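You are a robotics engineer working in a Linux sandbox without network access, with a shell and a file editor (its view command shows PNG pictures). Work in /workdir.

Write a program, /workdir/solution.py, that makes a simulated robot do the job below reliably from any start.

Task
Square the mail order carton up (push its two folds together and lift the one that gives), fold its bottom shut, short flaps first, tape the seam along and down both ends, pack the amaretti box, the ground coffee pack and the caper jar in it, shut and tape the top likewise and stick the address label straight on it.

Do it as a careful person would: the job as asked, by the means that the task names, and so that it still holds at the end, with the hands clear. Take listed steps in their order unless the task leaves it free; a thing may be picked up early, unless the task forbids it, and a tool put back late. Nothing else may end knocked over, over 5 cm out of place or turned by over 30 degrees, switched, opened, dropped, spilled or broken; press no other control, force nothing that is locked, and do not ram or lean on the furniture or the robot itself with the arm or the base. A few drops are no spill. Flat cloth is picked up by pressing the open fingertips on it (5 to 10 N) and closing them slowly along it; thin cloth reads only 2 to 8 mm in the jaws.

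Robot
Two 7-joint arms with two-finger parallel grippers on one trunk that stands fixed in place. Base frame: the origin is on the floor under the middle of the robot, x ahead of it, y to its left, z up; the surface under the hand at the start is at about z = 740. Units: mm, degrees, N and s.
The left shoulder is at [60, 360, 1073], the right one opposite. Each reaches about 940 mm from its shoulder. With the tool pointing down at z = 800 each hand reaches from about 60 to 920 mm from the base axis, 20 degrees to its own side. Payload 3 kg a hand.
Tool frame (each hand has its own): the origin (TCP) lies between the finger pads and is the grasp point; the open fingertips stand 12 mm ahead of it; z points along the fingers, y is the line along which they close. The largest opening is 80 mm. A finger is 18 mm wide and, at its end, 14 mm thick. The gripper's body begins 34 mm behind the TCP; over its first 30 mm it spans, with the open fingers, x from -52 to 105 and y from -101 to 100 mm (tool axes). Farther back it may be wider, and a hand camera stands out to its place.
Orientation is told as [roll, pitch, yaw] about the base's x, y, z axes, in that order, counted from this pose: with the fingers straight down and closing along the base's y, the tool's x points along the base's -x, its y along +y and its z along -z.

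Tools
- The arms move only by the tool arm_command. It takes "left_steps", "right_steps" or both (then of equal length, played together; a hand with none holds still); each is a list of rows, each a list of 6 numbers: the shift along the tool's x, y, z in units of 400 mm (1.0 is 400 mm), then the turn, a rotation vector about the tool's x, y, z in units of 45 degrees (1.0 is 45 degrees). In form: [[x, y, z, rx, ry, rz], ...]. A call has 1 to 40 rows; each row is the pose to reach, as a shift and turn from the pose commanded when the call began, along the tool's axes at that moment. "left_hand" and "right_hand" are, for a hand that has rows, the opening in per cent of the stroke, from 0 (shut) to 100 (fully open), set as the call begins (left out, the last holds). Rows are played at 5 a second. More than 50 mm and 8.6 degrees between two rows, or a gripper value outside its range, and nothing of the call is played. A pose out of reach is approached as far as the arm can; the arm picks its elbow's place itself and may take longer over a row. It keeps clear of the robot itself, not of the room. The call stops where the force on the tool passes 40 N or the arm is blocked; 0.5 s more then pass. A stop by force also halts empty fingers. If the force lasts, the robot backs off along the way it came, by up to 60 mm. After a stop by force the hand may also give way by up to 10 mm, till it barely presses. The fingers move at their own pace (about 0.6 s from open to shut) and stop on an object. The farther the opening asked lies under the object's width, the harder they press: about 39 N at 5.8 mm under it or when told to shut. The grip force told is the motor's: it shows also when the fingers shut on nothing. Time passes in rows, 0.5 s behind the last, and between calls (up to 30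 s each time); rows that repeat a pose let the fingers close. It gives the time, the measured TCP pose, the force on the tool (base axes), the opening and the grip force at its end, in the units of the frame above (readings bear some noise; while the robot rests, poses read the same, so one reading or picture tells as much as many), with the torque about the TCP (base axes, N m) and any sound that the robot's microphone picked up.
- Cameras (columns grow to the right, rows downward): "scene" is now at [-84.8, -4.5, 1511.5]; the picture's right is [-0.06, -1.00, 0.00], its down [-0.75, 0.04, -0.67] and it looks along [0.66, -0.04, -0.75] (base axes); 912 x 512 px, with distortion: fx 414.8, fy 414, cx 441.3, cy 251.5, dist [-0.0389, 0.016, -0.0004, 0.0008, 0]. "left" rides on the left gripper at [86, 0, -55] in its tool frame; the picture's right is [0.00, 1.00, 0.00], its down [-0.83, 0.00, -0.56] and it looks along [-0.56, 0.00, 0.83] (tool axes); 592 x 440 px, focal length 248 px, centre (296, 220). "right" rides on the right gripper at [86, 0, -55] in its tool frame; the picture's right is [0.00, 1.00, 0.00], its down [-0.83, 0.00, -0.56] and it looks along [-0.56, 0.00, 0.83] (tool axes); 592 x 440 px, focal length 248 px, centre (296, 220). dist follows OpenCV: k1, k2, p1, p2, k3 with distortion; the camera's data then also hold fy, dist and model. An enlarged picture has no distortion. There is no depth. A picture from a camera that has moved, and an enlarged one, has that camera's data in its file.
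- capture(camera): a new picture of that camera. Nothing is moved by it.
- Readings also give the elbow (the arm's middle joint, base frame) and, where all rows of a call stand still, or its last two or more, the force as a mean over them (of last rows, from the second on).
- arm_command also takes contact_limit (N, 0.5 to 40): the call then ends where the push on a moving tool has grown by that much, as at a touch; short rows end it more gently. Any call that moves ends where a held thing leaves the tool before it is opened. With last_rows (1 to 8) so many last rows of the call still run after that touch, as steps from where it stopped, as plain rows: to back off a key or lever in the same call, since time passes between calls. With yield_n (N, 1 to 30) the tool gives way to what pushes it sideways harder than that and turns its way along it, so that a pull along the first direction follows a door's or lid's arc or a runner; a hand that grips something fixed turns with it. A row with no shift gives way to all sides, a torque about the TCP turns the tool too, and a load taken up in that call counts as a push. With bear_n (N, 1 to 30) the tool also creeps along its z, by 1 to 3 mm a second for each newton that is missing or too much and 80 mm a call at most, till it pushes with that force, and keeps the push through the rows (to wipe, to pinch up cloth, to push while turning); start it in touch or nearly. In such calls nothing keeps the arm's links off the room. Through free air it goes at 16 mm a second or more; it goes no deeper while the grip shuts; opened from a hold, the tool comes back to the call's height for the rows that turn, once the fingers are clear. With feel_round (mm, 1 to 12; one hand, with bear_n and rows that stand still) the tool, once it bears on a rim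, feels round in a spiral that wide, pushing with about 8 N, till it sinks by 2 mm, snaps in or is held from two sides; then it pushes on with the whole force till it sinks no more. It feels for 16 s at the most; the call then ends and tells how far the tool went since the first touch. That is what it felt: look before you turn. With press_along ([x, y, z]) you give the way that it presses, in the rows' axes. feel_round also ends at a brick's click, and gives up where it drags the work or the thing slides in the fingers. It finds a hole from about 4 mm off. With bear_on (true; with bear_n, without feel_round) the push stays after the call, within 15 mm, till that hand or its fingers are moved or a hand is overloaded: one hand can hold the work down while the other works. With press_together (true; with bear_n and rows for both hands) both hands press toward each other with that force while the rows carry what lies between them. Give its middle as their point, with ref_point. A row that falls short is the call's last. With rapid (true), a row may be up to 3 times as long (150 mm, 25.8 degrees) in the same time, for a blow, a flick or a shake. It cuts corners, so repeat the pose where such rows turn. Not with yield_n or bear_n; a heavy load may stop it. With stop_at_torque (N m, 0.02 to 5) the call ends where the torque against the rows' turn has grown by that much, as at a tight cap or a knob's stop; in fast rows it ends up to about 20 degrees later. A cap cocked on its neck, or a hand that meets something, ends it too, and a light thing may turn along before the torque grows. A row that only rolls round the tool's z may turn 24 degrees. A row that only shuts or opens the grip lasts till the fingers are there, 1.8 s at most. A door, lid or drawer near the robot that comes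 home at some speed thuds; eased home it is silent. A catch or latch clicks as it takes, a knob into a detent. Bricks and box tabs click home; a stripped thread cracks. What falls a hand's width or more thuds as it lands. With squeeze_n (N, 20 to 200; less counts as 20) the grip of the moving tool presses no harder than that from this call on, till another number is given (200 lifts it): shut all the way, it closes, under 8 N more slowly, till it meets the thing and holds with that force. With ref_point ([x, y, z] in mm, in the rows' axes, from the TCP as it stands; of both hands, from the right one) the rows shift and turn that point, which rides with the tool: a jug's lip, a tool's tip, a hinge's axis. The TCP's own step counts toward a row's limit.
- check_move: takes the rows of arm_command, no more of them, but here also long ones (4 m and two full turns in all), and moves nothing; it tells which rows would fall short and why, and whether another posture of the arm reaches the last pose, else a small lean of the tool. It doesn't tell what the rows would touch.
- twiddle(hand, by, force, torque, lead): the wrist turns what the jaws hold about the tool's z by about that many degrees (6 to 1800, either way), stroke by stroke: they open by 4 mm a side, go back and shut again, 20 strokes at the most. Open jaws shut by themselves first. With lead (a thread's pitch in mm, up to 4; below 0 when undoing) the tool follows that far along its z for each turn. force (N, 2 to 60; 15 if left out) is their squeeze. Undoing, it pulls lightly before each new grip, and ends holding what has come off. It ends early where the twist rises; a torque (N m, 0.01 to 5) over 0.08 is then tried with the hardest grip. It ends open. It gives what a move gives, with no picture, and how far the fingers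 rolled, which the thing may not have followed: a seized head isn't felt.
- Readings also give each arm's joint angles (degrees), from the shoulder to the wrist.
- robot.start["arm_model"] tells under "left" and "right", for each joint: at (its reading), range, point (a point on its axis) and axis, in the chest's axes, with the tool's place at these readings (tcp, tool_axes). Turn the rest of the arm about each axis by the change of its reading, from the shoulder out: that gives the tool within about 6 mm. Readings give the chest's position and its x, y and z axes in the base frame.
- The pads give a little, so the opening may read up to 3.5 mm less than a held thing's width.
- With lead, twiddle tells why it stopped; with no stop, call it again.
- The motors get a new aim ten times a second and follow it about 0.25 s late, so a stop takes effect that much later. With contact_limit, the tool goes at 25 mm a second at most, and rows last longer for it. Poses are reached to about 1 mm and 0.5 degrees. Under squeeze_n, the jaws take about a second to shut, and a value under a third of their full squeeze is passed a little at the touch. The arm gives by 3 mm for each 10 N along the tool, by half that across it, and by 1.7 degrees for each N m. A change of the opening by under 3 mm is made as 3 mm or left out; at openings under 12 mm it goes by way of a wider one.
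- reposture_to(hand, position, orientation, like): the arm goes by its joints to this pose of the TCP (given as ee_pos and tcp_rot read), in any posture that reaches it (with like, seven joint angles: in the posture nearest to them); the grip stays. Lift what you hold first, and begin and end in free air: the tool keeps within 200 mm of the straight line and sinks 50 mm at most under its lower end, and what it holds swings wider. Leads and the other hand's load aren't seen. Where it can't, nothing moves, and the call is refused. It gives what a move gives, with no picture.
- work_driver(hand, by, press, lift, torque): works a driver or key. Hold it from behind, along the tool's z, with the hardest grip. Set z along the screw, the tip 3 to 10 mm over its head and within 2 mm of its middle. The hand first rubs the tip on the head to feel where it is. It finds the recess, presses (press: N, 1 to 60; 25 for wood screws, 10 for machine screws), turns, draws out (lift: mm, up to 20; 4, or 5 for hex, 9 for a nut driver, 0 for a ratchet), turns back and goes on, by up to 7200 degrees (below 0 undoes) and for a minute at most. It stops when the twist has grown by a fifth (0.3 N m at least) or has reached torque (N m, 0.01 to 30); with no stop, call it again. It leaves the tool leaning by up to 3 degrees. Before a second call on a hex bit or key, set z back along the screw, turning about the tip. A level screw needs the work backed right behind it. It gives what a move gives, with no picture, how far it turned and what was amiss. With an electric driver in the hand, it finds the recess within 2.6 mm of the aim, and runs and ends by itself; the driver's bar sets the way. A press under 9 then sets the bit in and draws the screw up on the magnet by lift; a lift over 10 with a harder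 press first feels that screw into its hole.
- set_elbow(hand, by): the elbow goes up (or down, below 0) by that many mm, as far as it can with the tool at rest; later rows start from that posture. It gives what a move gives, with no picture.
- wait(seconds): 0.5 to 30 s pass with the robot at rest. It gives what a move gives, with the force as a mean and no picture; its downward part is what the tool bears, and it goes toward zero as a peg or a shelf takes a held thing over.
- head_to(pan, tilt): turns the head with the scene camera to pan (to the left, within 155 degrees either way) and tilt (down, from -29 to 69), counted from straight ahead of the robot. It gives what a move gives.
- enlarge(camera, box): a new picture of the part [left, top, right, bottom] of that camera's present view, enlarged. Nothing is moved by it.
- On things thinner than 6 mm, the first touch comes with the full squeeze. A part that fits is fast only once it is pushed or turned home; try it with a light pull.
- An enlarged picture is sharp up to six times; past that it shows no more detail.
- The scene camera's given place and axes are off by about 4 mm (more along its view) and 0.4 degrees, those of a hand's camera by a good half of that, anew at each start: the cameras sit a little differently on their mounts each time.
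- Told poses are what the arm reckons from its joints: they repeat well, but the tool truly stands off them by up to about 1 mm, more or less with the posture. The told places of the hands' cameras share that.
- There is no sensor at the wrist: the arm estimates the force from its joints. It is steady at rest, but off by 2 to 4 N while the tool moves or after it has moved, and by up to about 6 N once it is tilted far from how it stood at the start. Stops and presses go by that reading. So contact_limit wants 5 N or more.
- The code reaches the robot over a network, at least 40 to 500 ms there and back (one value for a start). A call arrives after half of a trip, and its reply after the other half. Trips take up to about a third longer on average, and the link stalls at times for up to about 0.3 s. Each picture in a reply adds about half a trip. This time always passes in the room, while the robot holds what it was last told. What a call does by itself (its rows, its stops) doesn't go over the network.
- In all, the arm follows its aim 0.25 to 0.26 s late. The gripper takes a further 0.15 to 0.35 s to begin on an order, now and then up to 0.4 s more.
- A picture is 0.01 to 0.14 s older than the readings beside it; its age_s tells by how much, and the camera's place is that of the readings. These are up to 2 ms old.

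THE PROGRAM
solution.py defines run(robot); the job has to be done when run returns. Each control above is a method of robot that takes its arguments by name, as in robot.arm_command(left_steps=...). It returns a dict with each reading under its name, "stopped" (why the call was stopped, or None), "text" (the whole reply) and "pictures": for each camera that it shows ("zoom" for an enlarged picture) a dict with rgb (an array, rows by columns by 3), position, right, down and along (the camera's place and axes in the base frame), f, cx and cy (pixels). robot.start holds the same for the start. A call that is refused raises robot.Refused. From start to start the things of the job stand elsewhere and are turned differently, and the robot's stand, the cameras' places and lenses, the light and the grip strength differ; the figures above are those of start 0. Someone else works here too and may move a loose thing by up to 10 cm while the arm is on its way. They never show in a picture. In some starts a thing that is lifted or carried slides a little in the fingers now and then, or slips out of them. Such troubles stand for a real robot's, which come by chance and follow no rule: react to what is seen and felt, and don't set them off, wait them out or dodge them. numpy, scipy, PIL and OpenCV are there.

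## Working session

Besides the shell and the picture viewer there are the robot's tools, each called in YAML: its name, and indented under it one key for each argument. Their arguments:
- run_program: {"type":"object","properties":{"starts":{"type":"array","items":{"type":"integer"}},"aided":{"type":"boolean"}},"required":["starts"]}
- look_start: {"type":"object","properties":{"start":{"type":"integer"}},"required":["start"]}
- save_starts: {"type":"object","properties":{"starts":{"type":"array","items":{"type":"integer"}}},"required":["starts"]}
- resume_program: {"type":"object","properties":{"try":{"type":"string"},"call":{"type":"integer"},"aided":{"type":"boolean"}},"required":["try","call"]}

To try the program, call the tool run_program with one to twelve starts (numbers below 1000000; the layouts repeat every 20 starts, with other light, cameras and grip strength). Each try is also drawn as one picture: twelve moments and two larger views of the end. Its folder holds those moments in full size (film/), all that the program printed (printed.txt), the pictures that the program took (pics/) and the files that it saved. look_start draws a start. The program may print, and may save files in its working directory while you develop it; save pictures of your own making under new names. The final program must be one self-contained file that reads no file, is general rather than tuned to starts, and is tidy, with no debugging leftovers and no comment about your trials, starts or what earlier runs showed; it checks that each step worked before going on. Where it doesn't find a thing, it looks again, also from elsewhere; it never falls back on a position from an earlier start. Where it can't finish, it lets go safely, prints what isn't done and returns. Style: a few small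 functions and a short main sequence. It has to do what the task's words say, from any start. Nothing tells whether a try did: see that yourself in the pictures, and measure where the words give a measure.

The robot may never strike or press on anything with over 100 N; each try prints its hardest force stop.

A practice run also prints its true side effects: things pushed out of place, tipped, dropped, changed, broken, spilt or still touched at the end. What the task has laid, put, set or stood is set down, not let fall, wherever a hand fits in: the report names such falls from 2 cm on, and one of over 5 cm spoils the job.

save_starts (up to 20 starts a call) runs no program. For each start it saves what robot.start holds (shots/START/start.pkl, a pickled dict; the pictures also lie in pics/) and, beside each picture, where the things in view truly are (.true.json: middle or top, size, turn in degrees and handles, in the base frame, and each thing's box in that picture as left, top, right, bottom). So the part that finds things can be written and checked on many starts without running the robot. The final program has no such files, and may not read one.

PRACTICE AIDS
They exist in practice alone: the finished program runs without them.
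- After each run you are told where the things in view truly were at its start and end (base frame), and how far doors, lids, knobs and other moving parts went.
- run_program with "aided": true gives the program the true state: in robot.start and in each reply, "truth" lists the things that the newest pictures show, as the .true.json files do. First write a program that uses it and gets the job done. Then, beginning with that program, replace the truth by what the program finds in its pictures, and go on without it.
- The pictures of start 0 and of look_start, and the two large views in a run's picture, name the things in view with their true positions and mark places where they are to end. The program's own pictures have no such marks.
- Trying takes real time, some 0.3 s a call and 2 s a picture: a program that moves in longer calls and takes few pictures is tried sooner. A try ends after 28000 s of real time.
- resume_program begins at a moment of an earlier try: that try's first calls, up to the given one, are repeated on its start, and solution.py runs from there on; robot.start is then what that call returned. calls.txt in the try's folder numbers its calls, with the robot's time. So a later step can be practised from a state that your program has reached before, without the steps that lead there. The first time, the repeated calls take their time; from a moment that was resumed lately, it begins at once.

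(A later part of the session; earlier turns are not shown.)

run_program:
  starts: [41,71,82,68,77,54,50,47,55,79,64,78]
  aided: true

```text
start 41: the program ran to its end; ended at 869 s after 399 calls; force stops 0; side effects: amaretti box was let fall 3 cm into its place; ground coffee pack was let fall 3 cm into its place; picture: runs/088_start41/film.png
truly, at the start (base frame, mm): mail order carton middle [522.0, -364.0, 742.0], turned -67.0 degrees; amaretti box middle [505.0, 84.0, 765.0], turned -91.0 degrees; mail order carton inside top [476.0, -384.0, 818.0], turned -67.0 degrees; ground coffee pack middle [533.0, -123.0, 762.0], turned -57.0 degrees; caper jar middle [715.0, -117.0, 770.0], turned 78.0 degrees; address label middle [597.0, 54.0, 815.0], turned -104.0 degrees; label feeder middle [622.0, 48.0, 777.0], turned -104.0 degrees; mail order carton left bottom flap middle [425.0, -367.0, 748.0], turned to 0.0 degrees (shut 90.0, open 0.0); mail order carton front bottom flap middle [435.0, -401.0, 742.0], turned to 0.0 degrees (shut 90.0, open 0.0); mail order carton left wall middle [508.0, -332.0, 748.0], turned to 2.0 degrees (shut 90.0, open 0.0); mail order carton back bottom flap middle [494.0, -539.0, 751.0], turned to 0.0 degrees (shut 90.0, open 0.0); mail order carton back wall middle [580.0, -502.0, 751.0], turned to 178.0 degrees (shut 90.0, open 0.0); mail order carton left top flap middle [591.0, -297.0, 748.0], turned to 0.0 degrees (shut 90.0, open 0.0); mail order carton front top flap middle [608.0, -327.0, 742.0], turned to 0.0 degrees (shut 90.0, open 0.0); mail order carton back top flap middle [667.0, -465.0, 751.0], turned to 0.0 degrees (shut 90.0, open 0.0); red tape gun middle [566.0, -731.0, 769.0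], turned 34.0 degrees
truly, at the end (base frame, mm): mail order carton middle [456.0, -147.0, 797.0], turned 14.0 degrees; amaretti box middle [420.0, -219.0, 772.0], turned -166.0 degrees; mail order carton inside top [475.0, -221.0, 748.0], turned 14.0 degrees; ground coffee pack middle [528.0, -190.0, 770.0], turned 14.0 degrees; caper jar middle [492.0, -263.0, 773.0], turned 12.0 degrees; address label middle [597.0, 54.0, 815.0], turned -104.0 degrees; mail order carton back top flap middle [499.0, -291.0, 891.0], turned to 5.1 degrees (shut 90.0, open 0.0); red tape gun middle [567.0, -730.0, 769.0], turned 34.0 degrees; mail order carton left top flap middle [401.0, -239.0, 869.0], turned to 59.3 degrees (shut 90.0, open 0.0); mail order carton back wall middle [500.0, -294.0, 797.0], turned to 92.5 degrees (shut 90.0, open 0.0); water globe middle [540.0, 660.0, 788.0], turned -90.0 degrees; mail order carton left wall middle [370.0, -248.0, 797.0], turned to 87.5 degrees (shut 90.0, open 0.0); mail order carton right top flap middle [550.0, -204.0, 851.0], turned to 86.9 degrees (shut 90.0, open 0.0)
truly, parts that move: mail order carton left bottom flap turns from 90 (shut) to 0 (open) degrees: 0 at the start, 0 to 172 on the way, 89.7 at the end; mail order carton front bottom flap turns from 90 (shut) to 0 (open) degrees: 0 at the start, -2.1 to 90.4 on the way, 90 at the end; mail order carton left wall turns from 90 (shut) to 0 (open) degrees: 2 at the start, 2 to 98.9 on the way, 87.5 at the end; mail order carton back bottom flap turns from 90 (shut) to 0 (open) degrees: 0 at the start, -10.8 to 90.4 on the way, 90 at the end; mail order carton back wall turns from 90 (shut) to 0 (open) degrees: 178 at the start, 81.1 to 178 on the way, 92.5 at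 the end; mail order carton left top flap turns from 90 (shut) to 0 (open) degrees: 0 at the start, -1.4 to 117.5 on the way, 59.3 at the end; mail order carton front top flap turns from 90 (shut) to 0 (open) degrees: 0 at the start, -104.3 to 2 on the way, -52.3 at the end; mail order carton back top flap turns from 90 (shut) to 0 (open) degrees: 0 at the start, -104.8 to 43 on the way, 5.1 at the end
fold_top: a pose is out of reach
fold_top: a pose is out of reach
fold_top: a pose is out of reach
fold_top: a pose is out of reach
FAILED in fold_top call 398 GivenUp()
clock 869.0 real 1284 s

start 71: the program ran to its end; ended at 1285 s after 554 calls; force stops 0; side effects: ground coffee pack was let fall 3 cm into its place; picture: runs/088_start71/film.png
truly, at the start (base frame, mm): amaretti box middle [632.0, 7.0, 765.0], turned 84.0 degrees; mail order carton inside top [721.0, -324.0, 818.0], turned -116.0 degrees; ground coffee pack middle [734.0, -74.0, 762.0], turned -1.0 degrees; caper jar middle [759.0, 24.0, 770.0], turned 147.0 degrees; address label middle [896.0, -59.0, 815.0], turned -88.0 degrees; mail order carton back bottom flap middle [615.0, -440.0, 751.0], turned to 0.0 degrees (shut 90.0, open 0.0); mail order carton right bottom flap middle [604.0, -473.0, 744.0], turned to -0.0 degrees (shut 90.0, open 0.0); mail order carton back wall middle [700.0, -481.0, 751.0], turned to 178.0 degrees (shut 90.0, open 0.0); mail order carton front bottom flap middle [681.0, -305.0, 742.0], turned to 0.0 degrees (shut 90.0, open 0.0); shower tray middle [610.0, 780.0, 749.0], turned -90.0 degrees; mail order carton left bottom flap middle [700.0, -275.0, 748.0], turned to 0.0 degrees (shut 90.0, open 0.0); water globe middle [740.0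, 660.0, 788.0], turned -90.0 degrees
truly, at the end (base frame, mm): mail order carton middle [647.0, -222.0, 797.0], turned 17.0 degrees; amaretti box middle [617.0, -297.0, 772.0], turned 16.0 degrees; ground coffee pack middle [722.0, -264.0, 770.0], turned 16.0 degrees; caper jar middle [690.0, -337.0, 773.0], turned 72.0 degrees; address label middle [660.0, -260.0, 855.0], turned -74.0 degrees; mail order carton left top flap middle [601.0, -314.0, 849.0], turned to 89.7 degrees (shut 90.0, open 0.0); mail order carton left wall middle [565.0, -327.0, 797.0], turned to 87.6 degrees (shut 90.0, open 0.0); mail order carton back top flap middle [686.0, -331.0, 853.0], turned to 90.0 degrees (shut 90.0, open 0.0); mail order carton back wall middle [697.0, -367.0, 797.0], turned to 92.4 degrees (shut 90.0, open 0.0); mail order carton front top flap middle [658.0, -258.0, 853.0], turned to 90.0 degrees (shut 90.0, open 0.0)
truly, parts that move: mail order carton back bottom flap turns from 90 (shut) to 0 (open) degrees: 0 at the start, -8.9 to 90.2 on the way, 90 at the end; mail order carton right bottom flap turns from 90 (shut) to 0 (open) degrees: -0 at the start, -0.5 to 172 on the way, 89.7 at the end; mail order carton back wall turns from 90 (shut) to 0 (open) degrees: 178 at the start, 45 to 178 on the way, 92.4 at the end; mail order carton front bottom flap turns from 90 (shut) to 0 (open) degrees: 0 at the start, -2.1 to 90.3 on the way, 90 at the end; mail order carton left bottom flap turns from 90 (shut) to 0 (open) degrees: 0 at the start, 0 to 172 on the way, 89.7 at the end; mail order carton left wall turns from 90 (shut) to 0 (open) degrees: 2 at the start, 2 to 135 on the way, 87.6 at the end; mail order carton back top flap turns from 90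 (shut) to 0 (open) degrees: 0 at the start, -103.8 to 90.3 on the way, 90 at the end; mail order carton front top flap turns from 90 (shut) to 0 (open) degrees: 0 at the start, -103.8 to 90.3 on the way, 90 at the end
reached stick_label call 554
clock 1284.6 real 2021 s

start 82: the program ran to its end; ended at 151 s after 74 calls; force stops 0; side effects: none; picture: runs/088_start82/film.png
truly, at the start (base frame, mm): mail order carton middle [697.0, -173.0, 742.0], turned -109.0 degrees; amaretti box middle [608.0, 103.0, 765.0], turned 94.0 degrees; mail order carton inside top [650.0, -157.0, 818.0], turned -109.0 degrees; ground coffee pack middle [705.0, 99.0, 762.0], turned -86.0 degrees; caper jar middle [637.0, 291.0, 770.0], turned 78.0 degrees; address label middle [803.0, 166.0, 815.0], turned -92.0 degrees; mail order carton back bottom flap middle [560.0, -286.0, 751.0], turned to 0.0 degrees (shut 90.0, open 0.0); mail order carton back wall middle [649.0, -315.0, 751.0], turned to 178.0 degrees (shut 90.0, open 0.0); mail order carton right bottom flap middle [553.0, -320.0, 744.0], turned to -0.0 degrees (shut 90.0, open 0.0); mail order carton front bottom flap middle [608.0, -143.0, 742.0], turned to 0.0 degrees (shut 90.0, open 0.0); mail order carton left bottom flap middle [623.0, -111.0, 748.0], turned to 0.0 degrees (shut 90.0, open 0.0); label feeder middle [829.0, 165.0, 777.0], turned -92.0 degrees; mail order carton left wall middle [708.0, -140.0, 748.0], turned to 2.0 degrees (shut 90.0, open 0.0); mail order carton back top flap middle [738.0, -345.0, 751.0], turned to 0.0 degrees (shut 90.0, open 0.0); mail order carton front top flap middle [786.0, -203.0, 742.0], turned to 0.0 degrees (shut 90.0, open 0.0); mail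 order carton left top flap middle [793.0, -168.0, 748.0], turned to 0.0 degrees (shut 90.0, open 0.0)
truly, at the end (base frame, mm): mail order carton middle [697.0, -173.0, 742.0], turned -109.0 degrees; amaretti box middle [758.0, 340.0, 765.0], turned 180.0 degrees; mail order carton inside top [650.0, -157.0, 818.0], turned -109.0 degrees; ground coffee pack middle [705.0, 99.0, 762.0], turned -86.0 degrees; caper jar middle [637.0, 291.0, 770.0], turned 78.0 degrees; address label middle [803.0, 166.0, 815.0], turned -92.0 degrees; mail order carton right bottom flap middle [553.0, -320.0, 744.0], turned to -0.0 degrees (shut 90.0, open 0.0)
truly, parts that move: mail order carton back bottom flap turns from 90 (shut) to 0 (open) degrees: 0 at the start, 0 to 0 on the way, 0 at the end; mail order carton back wall turns from 90 (shut) to 0 (open) degrees: 178 at the start, 178 to 178 on the way, 178 at the end; mail order carton right bottom flap turns from 90 (shut) to 0 (open) degrees: -0 at the start, -0 to -0 on the way, -0 at the end; mail order carton front bottom flap turns from 90 (shut) to 0 (open) degrees: 0 at the start, 0 to 0 on the way, 0 at the end; mail order carton left bottom flap turns from 90 (shut) to 0 (open) degrees: 0 at the start, 0 to 0 on the way, 0 at the end; mail order carton left wall turns from 90 (shut) to 0 (open) degrees: 2 at the start, 2 to 2 on the way, 2 at the end; mail order carton back top flap turns from 90 (shut) to 0 (open) degrees: 0 at the start, 0 to 0 on the way, 0 at the end; mail order carton front top flap turns from 90 (shut) to 0 (open) degrees: 0 at the start, 0 to 0 on the way, 0 at the end
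park_good: the ground coffee pack has been moved
park_good: the ground coffee pack has been moved
park_good: the ground coffee pack has been moved
park_good: the ground coffee pack has been moved
FAILED in make_room call 73 GivenUp()
clock 150.5 real 193 s

start 68: the program ran to its end; ended at 1087 s after 480 calls; force stops 0; side effects: amaretti box was let fall 3 cm into its place; ground coffee pack was let fall 3 cm into its place; picture: runs/088_start68/film.png
truly, at the start (base frame, mm): mail order carton middle [656.0, -198.0, 742.0], turned -85.0 degrees; amaretti box middle [659.0, 48.0, 765.0], turned -64.0 degrees; mail order carton inside top [607.0, -203.0, 818.0], turned -85.0 degrees; ground coffee pack middle [708.0, 191.0, 762.0], turned -97.0 degrees; caper jar middle [599.0, 250.0, 770.0], turned -39.0 degrees; address label middle [829.0, 116.0, 815.0], turned -104.0 degrees; mail order carton back bottom flap middle [577.0, -356.0, 751.0], turned to 0.0 degrees (shut 90.0, open 0.0); mail order carton right bottom flap middle [584.0, -391.0, 744.0], turned to -0.0 degrees (shut 90.0, open 0.0); mail order carton front bottom flap middle [563.0, -207.0, 742.0], turned to 0.0 degrees (shut 90.0, open 0.0); mail order carton back wall middle [670.0, -348.0, 751.0], turned to 178.0 degrees (shut 90.0, open 0.0); mail order carton left bottom flap middle [564.0, -172.0, 748.0], turned to 0.0 degrees (shut 90.0, open 0.0); mail order carton left wall middle [653.0, -163.0, 748.0], turned to 2.0 degrees (shut 90.0, open 0.0); label feeder middle [855.0, 109.0, 777.0], turned -104.0 degrees; mail order carton back top flap middle [764.0, -339.0, 751.0], turned to 0.0 degrees (shut 90.0, open 0.0); mail order carton front top flap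 middle [750.0, -190.0, 742.0], turned to 0.0 degrees (shut 90.0, open 0.0); mail order carton left top flap middle [743.0, -155.0, 748.0], turned to 0.0 degrees (shut 90.0, open 0.0)
truly, at the end (base frame, mm): mail order carton middle [615.0, -119.0, 797.0], turned 17.0 degrees; amaretti box middle [587.0, -194.0, 772.0], turned -162.0 degrees; ground coffee pack middle [694.0, -159.0, 770.0], turned 18.0 degrees; caper jar middle [664.0, -236.0, 773.0], turned -63.0 degrees; address label middle [624.0, -158.0, 855.0], turned -73.0 degrees; mail order carton left top flap middle [570.0, -212.0, 849.0], turned to 89.7 degrees (shut 90.0, open 0.0)
truly, parts that move: mail order carton back bottom flap turns from 90 (shut) to 0 (open) degrees: 0 at the start, -19.8 to 90.3 on the way, 90 at the end; mail order carton right bottom flap turns from 90 (shut) to 0 (open) degrees: -0 at the start, -0.2 to 172 on the way, 89.7 at the end; mail order carton front bottom flap turns from 90 (shut) to 0 (open) degrees: 0 at the start, -2.1 to 90.3 on the way, 90 at the end; mail order carton back wall turns from 90 (shut) to 0 (open) degrees: 178 at the start, 45 to 178 on the way, 92.5 at the end; mail order carton left bottom flap turns from 90 (shut) to 0 (open) degrees: 0 at the start, -0.1 to 172 on the way, 89.7 at the end; mail order carton left wall turns from 90 (shut) to 0 (open) degrees: 2 at the start, 2 to 135 on the way, 87.5 at the end; mail order carton back top flap turns from 90 (shut) to 0 (open) degrees: 0 at the start, -104.9 to 90.3 on the way, 89.9 at the end; mail order carton front top flap turns from 90 (shut) to 0 (open) degrees: 0 at the start, -104.6 to 90.3 on the way, 90 at the end
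stick_label: a pose is out of reach
reached stick_label call 480
clock 1087.4 real 1783 s

start 77: the program ran to its end; ended at 1053 s after 498 calls; force stops 0; side effects: amaretti box was let fall 3 cm into its place; ground coffee pack was let fall 3 cm into its place; picture: runs/088_start77/film.png
truly, at the start (base frame, mm): mail order carton middle [565.0, -227.0, 742.0], turned -71.0 degrees; amaretti box middle [486.0, 65.0, 765.0], turned 100.0 degrees; mail order carton inside top [518.0, -243.0, 818.0], turned -71.0 degrees; ground coffee pack middle [514.0, 263.0, 762.0], turned 57.0 degrees; caper jar middle [637.0, 212.0, 770.0], turned -33.0 degrees; address label middle [602.0, 64.0, 815.0], turned -120.0 degrees; mail order carton left bottom flap middle [469.0, -222.0, 748.0], turned to 0.0 degrees (shut 90.0, open 0.0); mail order carton front bottom flap middle [476.0, -257.0, 742.0], turned to 0.0 degrees (shut 90.0, open 0.0); label feeder middle [625.0, 51.0, 777.0], turned -120.0 degrees; mail order carton left wall middle [554.0, -194.0, 748.0], turned to 2.0 degrees (shut 90.0, open 0.0); mail order carton back bottom flap middle [524.0, -399.0, 751.0], turned to 0.0 degrees (shut 90.0, open 0.0); mail order carton back wall middle [613.0, -369.0, 751.0], turned to 178.0 degrees (shut 90.0, open 0.0); mail order carton left top flap middle [639.0, -165.0, 748.0], turned to 0.0 degrees (shut 90.0, open 0.0); mail order carton front top flap middle [654.0, -197.0, 742.0], turned to 0.0 degrees (shut 90.0, open 0.0); mail order carton back top flap middle [702.0, -339.0, 751.0], turned to 0.0 degrees (shut 90.0, open 0.0); red tape gun middle [628.0, -569.0, 769.0], turned 32.0 degrees
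truly, at the end (base frame, mm): mail order carton middle [497.0, -147.0, 797.0], turned 19.0 degrees; amaretti box middle [467.0, -222.0, 772.0], turned 19.0 degrees; mail order carton inside top [522.0, -220.0, 748.0], turned 19.0 degrees; ground coffee pack middle [574.0, -183.0, 770.0], turned -159.0 degrees; caper jar middle [545.0, -263.0, 773.0], turned -59.0 degrees; address label middle [513.0, -184.0, 855.0], turned -71.0 degrees; red tape gun middle [629.0, -568.0, 769.0], turned 32.0 degrees; mail order carton back top flap middle [540.0, -254.0, 853.0], turned to 90.0 degrees (shut 90.0, open 0.0); mail order carton left top flap middle [455.0, -241.0, 849.0], turned to 89.7 degrees (shut 90.0, open 0.0); mail order carton back wall middle [553.0, -290.0, 797.0], turned to 92.4 degrees (shut 90.0, open 0.0); mail order carton left wall middle [419.0, -255.0, 797.0], turned to 87.6 degrees (shut 90.0, open 0.0)
truly, parts that move: mail order carton left bottom flap turns from 90 (shut) to 0 (open) degrees: 0 at the start, 0 to 172 on the way, 89.7 at the end; mail order carton front bottom flap turns from 90 (shut) to 0 (open) degrees: 0 at the start, -2.2 to 90.4 on the way, 90 at the end; mail order carton left wall turns from 90 (shut) to 0 (open) degrees: 2 at the start, 2 to 135 on the way, 87.6 at the end; mail order carton back bottom flap turns from 90 (shut) to 0 (open) degrees: 0 at the start, -12.4 to 90.4 on the way, 90 at the end; mail order carton back wall turns from 90 (shut) to 0 (open) degrees: 178 at the start, 45 to 178 on the way, 92.4 at the end; mail order carton left top flap turns from 90 (shut) to 0 (open) degrees: 0 at the start, -1.6 to 112.1 on the way, 89.7 at the end; mail order carton front top flap turns from 90 (shut)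 to 0 (open) degrees: 0 at the start, -104.8 to 90.3 on the way, 90 at the end; mail order carton back top flap turns from 90 (shut) to 0 (open) degrees: 0 at the start, -105.1 to 90.3 on the way, 90 at the end
survey: not all the things of the job are to be seen
reached stick_label call 498
clock 1052.6 real 1771 s

start 54: the program ran to its end; ended at 1069 s after 484 calls; force stops 0; side effects: amaretti box was let fall 3 cm into its place; ground coffee pack was let fall 3 cm into its place; picture: runs/088_start54/film.png
truly, at the start (base frame, mm): mail order carton middle [602.0, -172.0, 742.0], turned -82.0 degrees; amaretti box middle [418.0, 40.0, 765.0], turned -80.0 degrees; mail order carton inside top [552.0, -178.0, 818.0], turned -82.0 degrees; ground coffee pack middle [526.0, 114.0, 762.0], turned 87.0 degrees; caper jar middle [555.0, 215.0, 770.0], turned 151.0 degrees; address label middle [638.0, 88.0, 815.0], turned -90.0 degrees; mail order carton back wall middle [621.0, -320.0, 751.0], turned to 178.0 degrees (shut 90.0, open 0.0); mail order carton back bottom flap middle [528.0, -333.0, 751.0], turned to 0.0 degrees (shut 90.0, open 0.0); mail order carton back top flap middle [714.0, -308.0, 751.0], turned to 0.0 degrees (shut 90.0, open 0.0); mail order carton left wall middle [597.0, -137.0, 748.0], turned to 2.0 degrees (shut 90.0, open 0.0); mail order carton front bottom flap middle [509.0, -184.0, 742.0], turned to 0.0 degrees (shut 90.0, open 0.0); mail order carton front top flap middle [695.0, -160.0, 742.0], turned to 0.0 degrees (shut 90.0, open 0.0); mail order carton left bottom flap middle [508.0, -149.0, 748.0], turned to 0.0 degrees (shut 90.0, open 0.0); mail order carton left top flap middle [686.0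, -125.0, 748.0], turned to 0.0 degrees (shut 90.0, open 0.0); label feeder middle [664.0, 88.0, 777.0], turned -90.0 degrees; carton leaflet middle [903.0, -138.0, 873.0], turned -101.0 degrees
truly, at the end (base frame, mm): mail order carton middle [473.0, -118.0, 797.0], turned 23.0 degrees; amaretti box middle [448.0, -195.0, 772.0], turned -156.0 degrees; mail order carton inside top [504.0, -188.0, 748.0], turned 23.0 degrees; ground coffee pack middle [552.0, -146.0, 770.0], turned -157.0 degrees; caper jar middle [529.0, -229.0, 773.0], turned 137.0 degrees; address label middle [491.0, -154.0, 855.0], turned -66.0 degrees; red tape gun middle [624.0, -612.0, 769.0], turned 13.0 degrees; mail order carton back top flap middle [525.0, -221.0, 853.0], turned to 90.0 degrees (shut 90.0, open 0.0); mail order carton left top flap middle [438.0, -215.0, 849.0], turned to 89.8 degrees (shut 90.0, open 0.0); mail order carton back wall middle [540.0, -256.0, 797.0], turned to 92.5 degrees (shut 90.0, open 0.0); mail order carton left wall middle [404.0, -232.0, 797.0], turned to 87.5 degrees (shut 90.0, open 0.0)
truly, parts that move: mail order carton back wall turns from 90 (shut) to 0 (open) degrees: 178 at the start, 45 to 178 on the way, 92.5 at the end; mail order carton back bottom flap turns from 90 (shut) to 0 (open) degrees: 0 at the start, -19.2 to 90.4 on the way, 90 at the end; mail order carton back top flap turns from 90 (shut) to 0 (open) degrees: 0 at the start, -103.7 to 90.3 on the way, 90 at the end; mail order carton left wall turns from 90 (shut) to 0 (open) degrees: 2 at the start, 2 to 135 on the way, 87.5 at the end; mail order carton front bottom flap turns from 90 (shut) to 0 (open) degrees: 0 at the start, -2 to 90.4 on the way, 90 at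 the end; mail order carton front top flap turns from 90 (shut) to 0 (open) degrees: 0 at the start, -104.4 to 90.3 on the way, 90.1 at the end; mail order carton left bottom flap turns from 90 (shut) to 0 (open) degrees: 0 at the start, -0.1 to 168.7 on the way, 89.7 at the end; mail order carton left top flap turns from 90 (shut) to 0 (open) degrees: 0 at the start, -1.6 to 114.1 on the way, 89.8 at the end
reached stick_label call 484
clock 1068.8 real 1787 s

start 50: the program ran to its end; ended at 948 s after 450 calls; force stops 0; side effects: amaretti box was let fall 3 cm into its place; ground coffee pack was let fall 3 cm into its place; picture: runs/088_start50/film.png
truly, at the start (base frame, mm): mail order carton middle [491.0, -32.0, 742.0], turned -84.0 degrees; amaretti box middle [415.0, 194.0, 765.0], turned 180.0 degrees; mail order carton inside top [441.0, -37.0, 818.0], turned -84.0 degrees; ground coffee pack middle [561.0, 309.0, 762.0], turned -104.0 degrees; caper jar middle [517.0, 158.0, 770.0], turned -14.0 degrees; address label middle [673.0, 139.0, 815.0], turned -57.0 degrees; mail order carton back top flap middle [599.0, -172.0, 751.0], turned to 0.0 degrees (shut 90.0, open 0.0); mail order carton back wall middle [505.0, -181.0, 751.0], turned to 178.0 degrees (shut 90.0, open 0.0); mail order carton back bottom flap middle [412.0, -191.0, 751.0], turned to 0.0 degrees (shut 90.0, open 0.0); carton leaflet middle [815.0, -175.0, 873.0], turned -82.0 degrees; label feeder middle [694.0, 154.0, 777.0], turned -57.0 degrees; mail order carton front top flap middle [584.0, -23.0, 742.0], turned to 0.0 degrees (shut 90.0, open 0.0); mail order carton left top flap middle [577.0, 11.0, 748.0], turned to 0.0 degrees (shut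 90.0, open 0.0); mail order carton left wall middle [487.0, 3.0, 748.0], turned to 2.0 degrees (shut 90.0, open 0.0); mail order carton front bottom flap middle [397.0, -41.0, 742.0], turned to 0.0 degrees (shut 90.0, open 0.0); mail order carton left bottom flap middle [398.0, -6.0, 748.0], turned to 0.0 degrees (shut 90.0, open 0.0)
truly, at the end (base frame, mm): mail order carton middle [506.0, -155.0, 797.0], turned 24.0 degrees; amaretti box middle [489.0, -232.0, 772.0], turned 26.0 degrees; ground coffee pack middle [586.0, -185.0, 770.0], turned 24.0 degrees; caper jar middle [564.0, -266.0, 773.0], turned -33.0 degrees; address label middle [526.0, -191.0, 855.0], turned -66.0 degrees; mail order carton left top flap middle [473.0, -253.0, 849.0], turned to 89.8 degrees (shut 90.0, open 0.0); mail order carton back top flap middle [559.0, -257.0, 853.0], turned to 90.1 degrees (shut 90.0, open 0.0); red tape gun middle [680.0, -535.0, 769.0], turned 6.0 degrees; mail order carton left wall middle [439.0, -270.0, 797.0], turned to 87.6 degrees (shut 90.0, open 0.0); mail order carton back wall middle [575.0, -292.0, 797.0], turned to 92.4 degrees (shut 90.0, open 0.0); mail order carton front top flap middle [522.0, -190.0, 853.0], turned to 90.1 degrees (shut 90.0, open 0.0)
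truly, parts that move: mail order carton back top flap turns from 90 (shut) to 0 (open) degrees: 0 at the start, -104.9 to 90.3 on the way, 90.1 at the end; mail order carton back wall turns from 90 (shut) to 0 (open) degrees: 178 at the start, 45 to 178 on the way, 92.4 at the end; mail order carton back bottom flap turns from 90 (shut) to 0 (open) degrees: 0 at the start, -11.5 to 90.3 on the way, 90 at the end; mail order carton front top flap turns from 90 (shut) to 0 (open) degrees: 0 at the start, -103.9 to 90.3 on the way, 90.1 at the end; mail order carton left top flap turns from 90 (shut) to 0 (open) degrees: 0 at the start, -1.4 to 107.8 on the way, 89.8 at the end; mail order carton left wall turns from 90 (shut) to 0 (open) degrees: 2 at the start, 2 to 135 on the way, 87.6 at the end; mail order carton front bottom flap turns from 90 (shut) to 0 (open) degrees: 0 at the start, -2.1 to 90.3 on the way, 90 at the end; mail order carton left bottom flap turns from 90 (shut) to 0 (open) degrees: 0 at the start, -0.3 to 168.7 on the way, 89.7 at the end
reached stick_label call 450
clock 947.5 real 1680 s

start 47: the program ran to its end; ended at 1499 s after 681 calls; force stops 0; side effects: amaretti box was let fall 3 cm into its place; ground coffee pack was let fall 3 cm into its place; picture: runs/088_start47/film.png
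truly, at the start (base frame, mm): mail order carton middle [644.0, -203.0, 742.0], turned -105.0 degrees; amaretti box middle [533.0, 12.0, 765.0], turned -36.0 degrees; mail order carton inside top [596.0, -191.0, 818.0], turned -105.0 degrees; ground coffee pack middle [675.0, 82.0, 762.0], turned -115.0 degrees; caper jar middle [771.0, 144.0, 770.0], turned -119.0 degrees; address label middle [791.0, -21.0, 815.0], turned -81.0 degrees; mail order carton back bottom flap middle [515.0, -325.0, 751.0], turned to 0.0 degrees (shut 90.0, open 0.0); mail order carton front bottom flap middle [553.0, -180.0, 742.0], turned to 0.0 degrees (shut 90.0, open 0.0); mail order carton left bottom flap middle [566.0, -147.0, 748.0], turned to 0.0 degrees (shut 90.0, open 0.0); mail order carton right bottom flap middle [510.0, -360.0, 744.0], turned to -0.0 degrees (shut 90.0, open 0.0); mail order carton back wall middle [606.0, -348.0, 751.0], turned to 178.0 degrees (shut 90.0, open 0.0); mail order carton left wall middle [653.0, -169.0, 748.0], turned to 2.0 degrees (shut 90.0, open 0.0); mail order carton back top flap middle [696.0, -372.0, 751.0], turned to 0.0 degrees (shut 90.0, open 0.0); mail order carton front top flap middle [734.0, -227.0, 742.0], turned to 0.0 degrees (shut 90.0, open 0.0); mail order carton left top flap middle [740.0, -192.0, 748.0], turned to 0.0 degrees (shut 90.0, open 0.0); label feeder middle [816.0, -18.0, 777.0], turned -81.0 degrees
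truly, at the end (base frame, mm): mail order carton middle [570.0, -213.0, 797.0], turned 21.0 degrees; amaretti box middle [540.0, -294.0, 772.0], turned -159.0 degrees; ground coffee pack middle [652.0, -248.0, 770.0], turned 21.0 degrees; caper jar middle [621.0, -328.0, 773.0], turned -134.0 degrees; address label middle [585.0, -249.0, 855.0], turned -69.0 degrees; mail order carton left top flap middle [530.0, -309.0, 849.0], turned to 89.8 degrees (shut 90.0, open 0.0); mail order carton back top flap middle [616.0, -319.0, 853.0], turned to 90.1 degrees (shut 90.0, open 0.0); mail order carton left wall middle [495.0, -324.0, 797.0], turned to 87.6 degrees (shut 90.0, open 0.0); mail order carton back wall middle [630.0, -355.0, 797.0], turned to 92.4 degrees (shut 90.0, open 0.0); mail order carton front top flap middle [583.0, -249.0, 853.0], turned to 90.2 degrees (shut 90.0, open 0.0); mail order carton left bottom flap middle [530.0, -309.0, 745.0], turned to 89.7 degrees (shut 90.0, open 0.0); mail order carton right top flap middle [669.0, -259.0, 849.0], turned to 89.9 degrees (shut 90.0, open 0.0)
truly, parts that move: mail order carton back bottom flap turns from 90 (shut) to 0 (open) degrees: 0 at the start, -10.2 to 90.3 on the way, 90 at the end; mail order carton front bottom flap turns from 90 (shut) to 0 (open) degrees: 0 at the start, -2.2 to 90.3 on the way, 90 at the end; mail order carton left bottom flap turns from 90 (shut) to 0 (open) degrees: 0 at the start, 0 to 168.5 on the way, 89.7 at the end; mail order carton right bottom flap turns from 90 (shut) to 0 (open) degrees: -0 at the start, -0.2 to 169.5 on the way, 89.7 at the end; mail order carton back wall turns from 90 (shut) to 0 (open) degrees: 178 at the start, 82.6 to 178 on the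 way, 92.4 at the end; mail order carton left wall turns from 90 (shut) to 0 (open) degrees: 2 at the start, 2 to 97.4 on the way, 87.6 at the end; mail order carton back top flap turns from 90 (shut) to 0 (open) degrees: 0 at the start, -103.6 to 90.3 on the way, 90.1 at the end; mail order carton front top flap turns from 90 (shut) to 0 (open) degrees: 0 at the start, -103.8 to 90.3 on the way, 90.2 at the end
tape_bottom: the arm was stopped: stopped in row 16 (right hand): the held thing left the tool; the commanded pose is now the measured one
tape_bottom: the arm was stopped: stopped in row 21 (right hand): the held thing left the tool; the commanded pose is now the measured one
pack_good: the caper jar has been moved
reached stick_label call 681
clock 1499.0 real 2275 s

start 55: the program ran to its end; ended at 1059 s after 475 calls; force stops 0; side effects: none; picture: runs/088_start55/film.png
truly, at the start (base frame, mm): mail order carton middle [650.0, -230.0, 742.0], turned -101.0 degrees; amaretti box middle [532.0, 176.0, 765.0], turned -118.0 degrees; mail order carton inside top [601.0, -221.0, 818.0], turned -101.0 degrees; ground coffee pack middle [687.0, 156.0, 762.0], turned -42.0 degrees; caper jar middle [663.0, -14.0, 770.0], turned -112.0 degrees; address label middle [787.0, 11.0, 815.0], turned -83.0 degrees; mail order carton back bottom flap middle [530.0, -360.0, 751.0], turned to 0.0 degrees (shut 90.0, open 0.0); mail order carton back wall middle [622.0, -378.0, 751.0], turned to 178.0 degrees (shut 90.0, open 0.0); mail order carton right bottom flap middle [527.0, -395.0, 744.0], turned to -0.0 degrees (shut 90.0, open 0.0); mail order carton back top flap middle [714.0, -395.0, 751.0], turned to 0.0 degrees (shut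 90.0, open 0.0); mail order carton front bottom flap middle [558.0, -213.0, 742.0], turned to 0.0 degrees (shut 90.0, open 0.0); mail order carton left bottom flap middle [568.0, -179.0, 748.0], turned to 0.0 degrees (shut 90.0, open 0.0); mail order carton left wall middle [657.0, -196.0, 748.0], turned to 2.0 degrees (shut 90.0, open 0.0); label feeder middle [813.0, 14.0, 777.0], turned -83.0 degrees; mail order carton front top flap middle [742.0, -248.0, 742.0], turned to 0.0 degrees (shut 90.0, open 0.0); mail order carton left top flap middle [745.0, -213.0, 748.0], turned to 0.0 degrees (shut 90.0, open 0.0)
truly, at the end (base frame, mm): mail order carton middle [563.0, -179.0, 797.0], turned 21.0 degrees; amaretti box middle [538.0, -258.0, 772.0], turned -158.0 degrees; ground coffee pack middle [639.0, -216.0, 770.0], turned 21.0 degrees; caper jar middle [616.0, -294.0, 773.0], turned -103.0 degrees; address label middle [580.0, -214.0, 856.0], turned -69.0 degrees; mail order carton left top flap middle [525.0, -275.0, 849.0], turned to 89.8 degrees (shut 90.0, open 0.0); mail order carton back top flap middle [611.0, -285.0, 853.0], turned to 90.0 degrees (shut 90.0, open 0.0); mail order carton left wall middle [490.0, -290.0, 797.0], turned to 87.6 degrees (shut 90.0, open 0.0); mail order carton back wall middle [624.0, -320.0, 797.0], turned to 92.4 degrees (shut 90.0, open 0.0); mail order carton front top flap middle [577.0, -215.0, 853.0], turned to 90.1 degrees (shut 90.0, open 0.0); red tape gun middle [685.0, -717.0, 769.0], turned 7.0 degrees
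truly, parts that move: mail order carton back bottom flap turns from 90 (shut) to 0 (open) degrees: 0 at the start, -12.5 to 90.2 on the way, 90 at the end; mail order carton back wall turns from 90 (shut) to 0 (open) degrees: 178 at the start, 45 to 178 on the way, 92.4 at the end; mail order carton right bottom flap turns from 90 (shut) to 0 (open) degrees: -0 at the start, -0.1 to 172 on the way, 89.7 at the end; mail order carton back top flap turns from 90 (shut) to 0 (open) degrees: 0 at the start, -105.2 to 90.3 on the way, 90 at the end; mail order carton front bottom flap turns from 90 (shut) to 0 (open) degrees: 0 at the start, -2.2 to 90.3 on the way, 90 at the end; mail order carton left bottom flap turns from 90 (shut) to 0 (open) degrees: 0 at the start, 0 to 170.5 on the way, 89.7 at the end; mail order carton left wall turns from 90 (shut) to 0 (open) degrees: 2 at the start, 2 to 135 on the way, 87.6 at the end; mail order carton front top flap turns from 90 (shut) to 0 (open) degrees: 0 at the start, -104.2 to 90.3 on the way, 90.1 at the end
reached stick_label call 475
clock 1059.1 real 1751 s

start 79: the program ran to its end; ended at 1095 s after 477 calls; force stops 0; side effects: none; picture: runs/088_start79/film.png
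truly, at the start (base frame, mm): mail order carton middle [571.0, -210.0, 742.0], turned -103.0 degrees; amaretti box middle [503.0, 119.0, 765.0], turned -88.0 degrees; mail order carton inside top [523.0, -200.0, 818.0], turned -103.0 degrees; ground coffee pack middle [558.0, -6.0, 762.0], turned -70.0 degrees; caper jar middle [537.0, 238.0, 770.0], turned 99.0 degrees; address label middle [733.0, -4.0, 815.0], turned -110.0 degrees; mail order carton back bottom flap middle [447.0, -336.0, 751.0], turned to 0.0 degrees (shut 90.0, open 0.0); mail order carton back wall middle [538.0, -357.0, 751.0], turned to 178.0 degrees (shut 90.0, open 0.0); mail order carton right bottom flap middle [443.0, -371.0, 744.0], turned to -0.0 degrees (shut 90.0, open 0.0); mail order carton front bottom flap middle [480.0, -190.0, 742.0], turned to 0.0 degrees (shut 90.0, open 0.0); mail order carton left bottom flap middle [491.0, -156.0, 748.0], turned to 0.0 degrees (shut 90.0, open 0.0); mail order carton left wall middle [579.0, -176.0, 748.0], turned to 2.0 degrees (shut 90.0, open 0.0); mail order carton back top flap middle [630.0, -377.0, 751.0], turned to 0.0 degrees (shut 90.0, open 0.0); mail order carton front top flap middle [663.0, -231.0, 742.0], turned to 0.0 degrees (shut 90.0, open 0.0); mail order carton left top flap middle [667.0, -196.0, 748.0], turned to 0.0 degrees (shut 90.0, open 0.0); label feeder middle [758.0, -12.0, 777.0], turned -110.0 degrees
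truly, at the end (base frame, mm): mail order carton middle [537.0, -145.0, 797.0], turned 20.0 degrees; amaretti box middle [510.0, -222.0, 772.0], turned -159.0 degrees; ground coffee pack middle [616.0, -180.0, 770.0], turned 20.0 degrees; caper jar middle [585.0, -261.0, 773.0], turned 69.0 degrees; address label middle [552.0, -182.0, 855.0], turned -70.0 degrees; mail order carton left top flap middle [496.0, -240.0, 849.0], turned to 89.8 degrees (shut 90.0, open 0.0); mail order carton back top flap middle [582.0, -251.0, 853.0], turned to 90.0 degrees (shut 90.0, open 0.0); mail order carton left wall middle [461.0, -255.0, 797.0], turned to 87.6 degrees (shut 90.0, open 0.0); mail order carton back wall middle [596.0, -287.0, 797.0], turned to 92.4 degrees (shut 90.0, open 0.0); red tape gun middle [721.0, -606.0, 769.0], turned 26.0 degrees
truly, parts that move: mail order carton back bottom flap turns from 90 (shut) to 0 (open) degrees: 0 at the start, -20.2 to 90.3 on the way, 90 at the end; mail order carton back wall turns from 90 (shut) to 0 (open) degrees: 178 at the start, 45 to 178 on the way, 92.4 at the end; mail order carton right bottom flap turns from 90 (shut) to 0 (open) degrees: -0 at the start, -0.6 to 172 on the way, 89.7 at the end; mail order carton front bottom flap turns from 90 (shut) to 0 (open) degrees: 0 at the start, -2.1 to 90.3 on the way, 90 at the end; mail order carton left bottom flap turns from 90 (shut) to 0 (open) degrees: 0 at the start, -0.1 to 165.6 on the way, 89.7 at the end; mail order carton left wall turns from 90 (shut) to 0 (open) degrees: 2 at the start, 2 to 135 on the way, 87.6 at the end; mail order carton back top flap turns from 90 (shut) to 0 (open) degrees: 0 at the start, -103.9 to 90.3 on the way, 90 at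 the end; mail order carton front top flap turns from 90 (shut) to 0 (open) degrees: 0 at the start, -103.8 to 90.3 on the way, 90.1 at the end
reached stick_label call 477
clock 1094.8 real 1810 s

start 64: the program ran to its end; ended at 1266 s after 494 calls; force stops 0; side effects: amaretti box was let fall 3 cm into its place; ground coffee pack was let fall 3 cm into its place; picture: runs/088_start64/film.png
truly, at the start (base frame, mm): mail order carton middle [586.0, -198.0, 742.0], turned -71.0 degrees; amaretti box middle [522.0, 114.0, 765.0], turned -90.0 degrees; mail order carton inside top [540.0, -214.0, 818.0], turned -71.0 degrees; ground coffee pack middle [555.0, -14.0, 762.0], turned 18.0 degrees; caper jar middle [600.0, 180.0, 770.0], turned 131.0 degrees; address label middle [675.0, 29.0, 815.0], turned -112.0 degrees; mail order carton back bottom flap middle [548.0, -370.0, 751.0], turned to 0.0 degrees (shut 90.0, open 0.0); mail order carton back wall middle [636.0, -339.0, 751.0], turned to 178.0 degrees (shut 90.0, open 0.0); mail order carton front bottom flap middle [498.0, -229.0, 742.0], turned to 0.0 degrees (shut 90.0, open 0.0); mail order carton left bottom flap middle [490.0, -195.0, 748.0], turned to 0.0 degrees (shut 90.0, open 0.0); mail order carton left wall middle [575.0, -165.0, 748.0], turned to 2.0 degrees (shut 90.0, open 0.0); label feeder middle [699.0, 19.0, 777.0], turned -112.0 degrees; mail order carton back top flap middle [725.0, -308.0, 751.0], turned to 0.0 degrees (shut 90.0, open 0.0); red tape gun middle [611.0, -570.0, 769.0], turned 29.0 degrees; mail order carton front top flap middle [675.0, -166.0, 742.0], turned to 0.0 degrees (shut 90.0, open 0.0); mail order carton left top flap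 middle [660.0, -135.0, 748.0], turned to 0.0 degrees (shut 90.0, open 0.0)
truly, at the end (base frame, mm): mail order carton middle [504.0, -112.0, 797.0], turned 23.0 degrees; amaretti box middle [483.0, -193.0, 772.0], turned -156.0 degrees; mail order carton inside top [534.0, -183.0, 748.0], turned 23.0 degrees; ground coffee pack middle [585.0, -147.0, 770.0], turned 23.0 degrees; caper jar middle [561.0, -225.0, 773.0], turned 114.0 degrees; address label middle [523.0, -151.0, 855.0], turned -67.0 degrees; red tape gun middle [613.0, -566.0, 769.0], turned 29.0 degrees; mail order carton left top flap middle [469.0, -209.0, 849.0], turned to 89.9 degrees (shut 90.0, open 0.0); mail order carton back top flap middle [555.0, -216.0, 853.0], turned to 90.2 degrees (shut 90.0, open 0.0); mail order carton back wall middle [570.0, -251.0, 797.0], turned to 92.4 degrees (shut 90.0, open 0.0)
truly, parts that move: mail order carton back bottom flap turns from 90 (shut) to 0 (open) degrees: 0 at the start, -14.2 to 90.4 on the way, 90 at the end; mail order carton back wall turns from 90 (shut) to 0 (open) degrees: 178 at the start, 45 to 178 on the way, 92.4 at the end; mail order carton front bottom flap turns from 90 (shut) to 0 (open) degrees: 0 at the start, -2.1 to 90.4 on the way, 90 at the end; mail order carton left bottom flap turns from 90 (shut) to 0 (open) degrees: 0 at the start, -0.4 to 171.4 on the way, 89.7 at the end; mail order carton left wall turns from 90 (shut) to 0 (open) degrees: 2 at the start, 2 to 135 on the way, 87.6 at the end; mail order carton back top flap turns from 90 (shut) to 0 (open) degrees: 0 at the start, -104.1 to 90.3 on the way, 90.2 at the end; mail order carton front top flap turns from 90 (shut) to 0 (open) degrees: 0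 at the start, -104.5 to 90.3 on the way, 90.2 at the end; mail order carton left top flap turns from 90 (shut) to 0 (open) degrees: 0 at the start, -1.7 to 111.9 on the way, 89.9 at the end
reached stick_label call 494
clock 1265.4 real 1988 s

start 78: the program ran to its end; ended at 1222 s after 490 calls; force stops 0; side effects: amaretti box was let fall 3 cm into its place; ground coffee pack was let fall 3 cm into its place; picture: runs/088_start78/film.png
truly, at the start (base frame, mm): mail order carton middle [613.0, -210.0, 742.0], turned -92.0 degrees; amaretti box middle [526.0, 67.0, 765.0], turned 131.0 degrees; mail order carton inside top [563.0, -208.0, 818.0], turned -92.0 degrees; ground coffee pack middle [649.0, -14.0, 762.0], turned -108.0 degrees; caper jar middle [718.0, 186.0, 770.0], turned -45.0 degrees; address label middle [789.0, -13.0, 815.0], turned -65.0 degrees; mail order carton back wall middle [608.0, -360.0, 751.0], turned to 178.0 degrees (shut 90.0, open 0.0); mail order carton back bottom flap middle [514.0, -357.0, 751.0], turned to 0.0 degrees (shut 90.0, open 0.0); mail order carton back top flap middle [702.0, -363.0, 751.0], turned to 0.0 degrees (shut 90.0, open 0.0); mail order carton left wall middle [614.0, -175.0, 748.0], turned to 2.0 degrees (shut 90.0, open 0.0); mail order carton front bottom flap middle [519.0, -207.0, 742.0], turned to 0.0 degrees (shut 90.0, open 0.0); mail order carton left bottom flap middle [524.0, -172.0, 748.0], turned to 0.0 degrees (shut 90.0, open 0.0); mail order carton front top flap middle [707.0, -213.0, 742.0], turned to 0.0 degrees (shut 90.0, open 0.0); mail order carton left top flap middle [704.0, -178.0, 748.0], turned to 0.0 degrees (shut 90.0, open 0.0); label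 feeder middle [813.0, -2.0, 777.0], turned -65.0 degrees; red tape gun middle [696.0, -632.0, 769.0], turned 0.0 degrees
truly, at the end (base frame, mm): mail order carton middle [590.0, -232.0, 797.0], turned 20.0 degrees; amaretti box middle [561.0, -309.0, 772.0], turned 21.0 degrees; ground coffee pack middle [670.0, -265.0, 770.0], turned 20.0 degrees; caper jar middle [639.0, -341.0, 773.0], turned -68.0 degrees; address label middle [605.0, -269.0, 855.0], turned -69.0 degrees; mail order carton left top flap middle [550.0, -327.0, 849.0], turned to 89.7 degrees (shut 90.0, open 0.0); mail order carton left wall middle [515.0, -342.0, 797.0], turned to 87.6 degrees (shut 90.0, open 0.0); mail order carton back top flap middle [636.0, -338.0, 853.0], turned to 89.9 degrees (shut 90.0, open 0.0); mail order carton back wall middle [649.0, -374.0, 797.0], turned to 92.4 degrees (shut 90.0, open 0.0); mail order carton front top flap middle [603.0, -268.0, 853.0], turned to 90.0 degrees (shut 90.0, open 0.0); red tape gun middle [697.0, -629.0, 769.0], turned 0.0 degrees; mail order carton left bottom flap middle [550.0, -327.0, 745.0], turned to 89.7 degrees (shut 90.0, open 0.0); mail order carton right top flap middle [689.0, -279.0, 849.0], turned to 89.7 degrees (shut 90.0, open 0.0)
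truly, parts that move: mail order carton back wall turns from 90 (shut) to 0 (open) degrees: 178 at the start, 45 to 178 on the way, 92.4 at the end; mail order carton back bottom flap turns from 90 (shut) to 0 (open) degrees: 0 at the start, -17.9 to 90.2 on the way, 90 at the end; mail order carton back top flap turns from 90 (shut) to 0 (open) degrees: 0 at the start, -104.4 to 90.3 on the way, 89.9 at the end; mail order carton left wall turns from 90 (shut) to 0 (open) degrees: 2 at the start, 2 to 135 on the way, 87.6 at the end; mail order carton front bottom flap turns from 90 (shut) to 0 (open) degrees: 0 at the start, -2.1 to 90.3 on the way, 90 at the end; mail order carton left bottom flap turns from 90 (shut) to 0 (open) degrees: 0 at the start, 0 to 166.4 on the way, 89.7 at the end; mail order carton front top flap turns from 90 (shut) to 0 (open) degrees: 0 at the start, -104.3 to 90.3 on the way, 90 at the end; mail order carton left top flap turns from 90 (shut) to 0 (open) degrees: 0 at the start, -1.7 to 113.8 on the way, 89.7 at the end
reached stick_label call 490
clock 1221.6 real 1965 s
```

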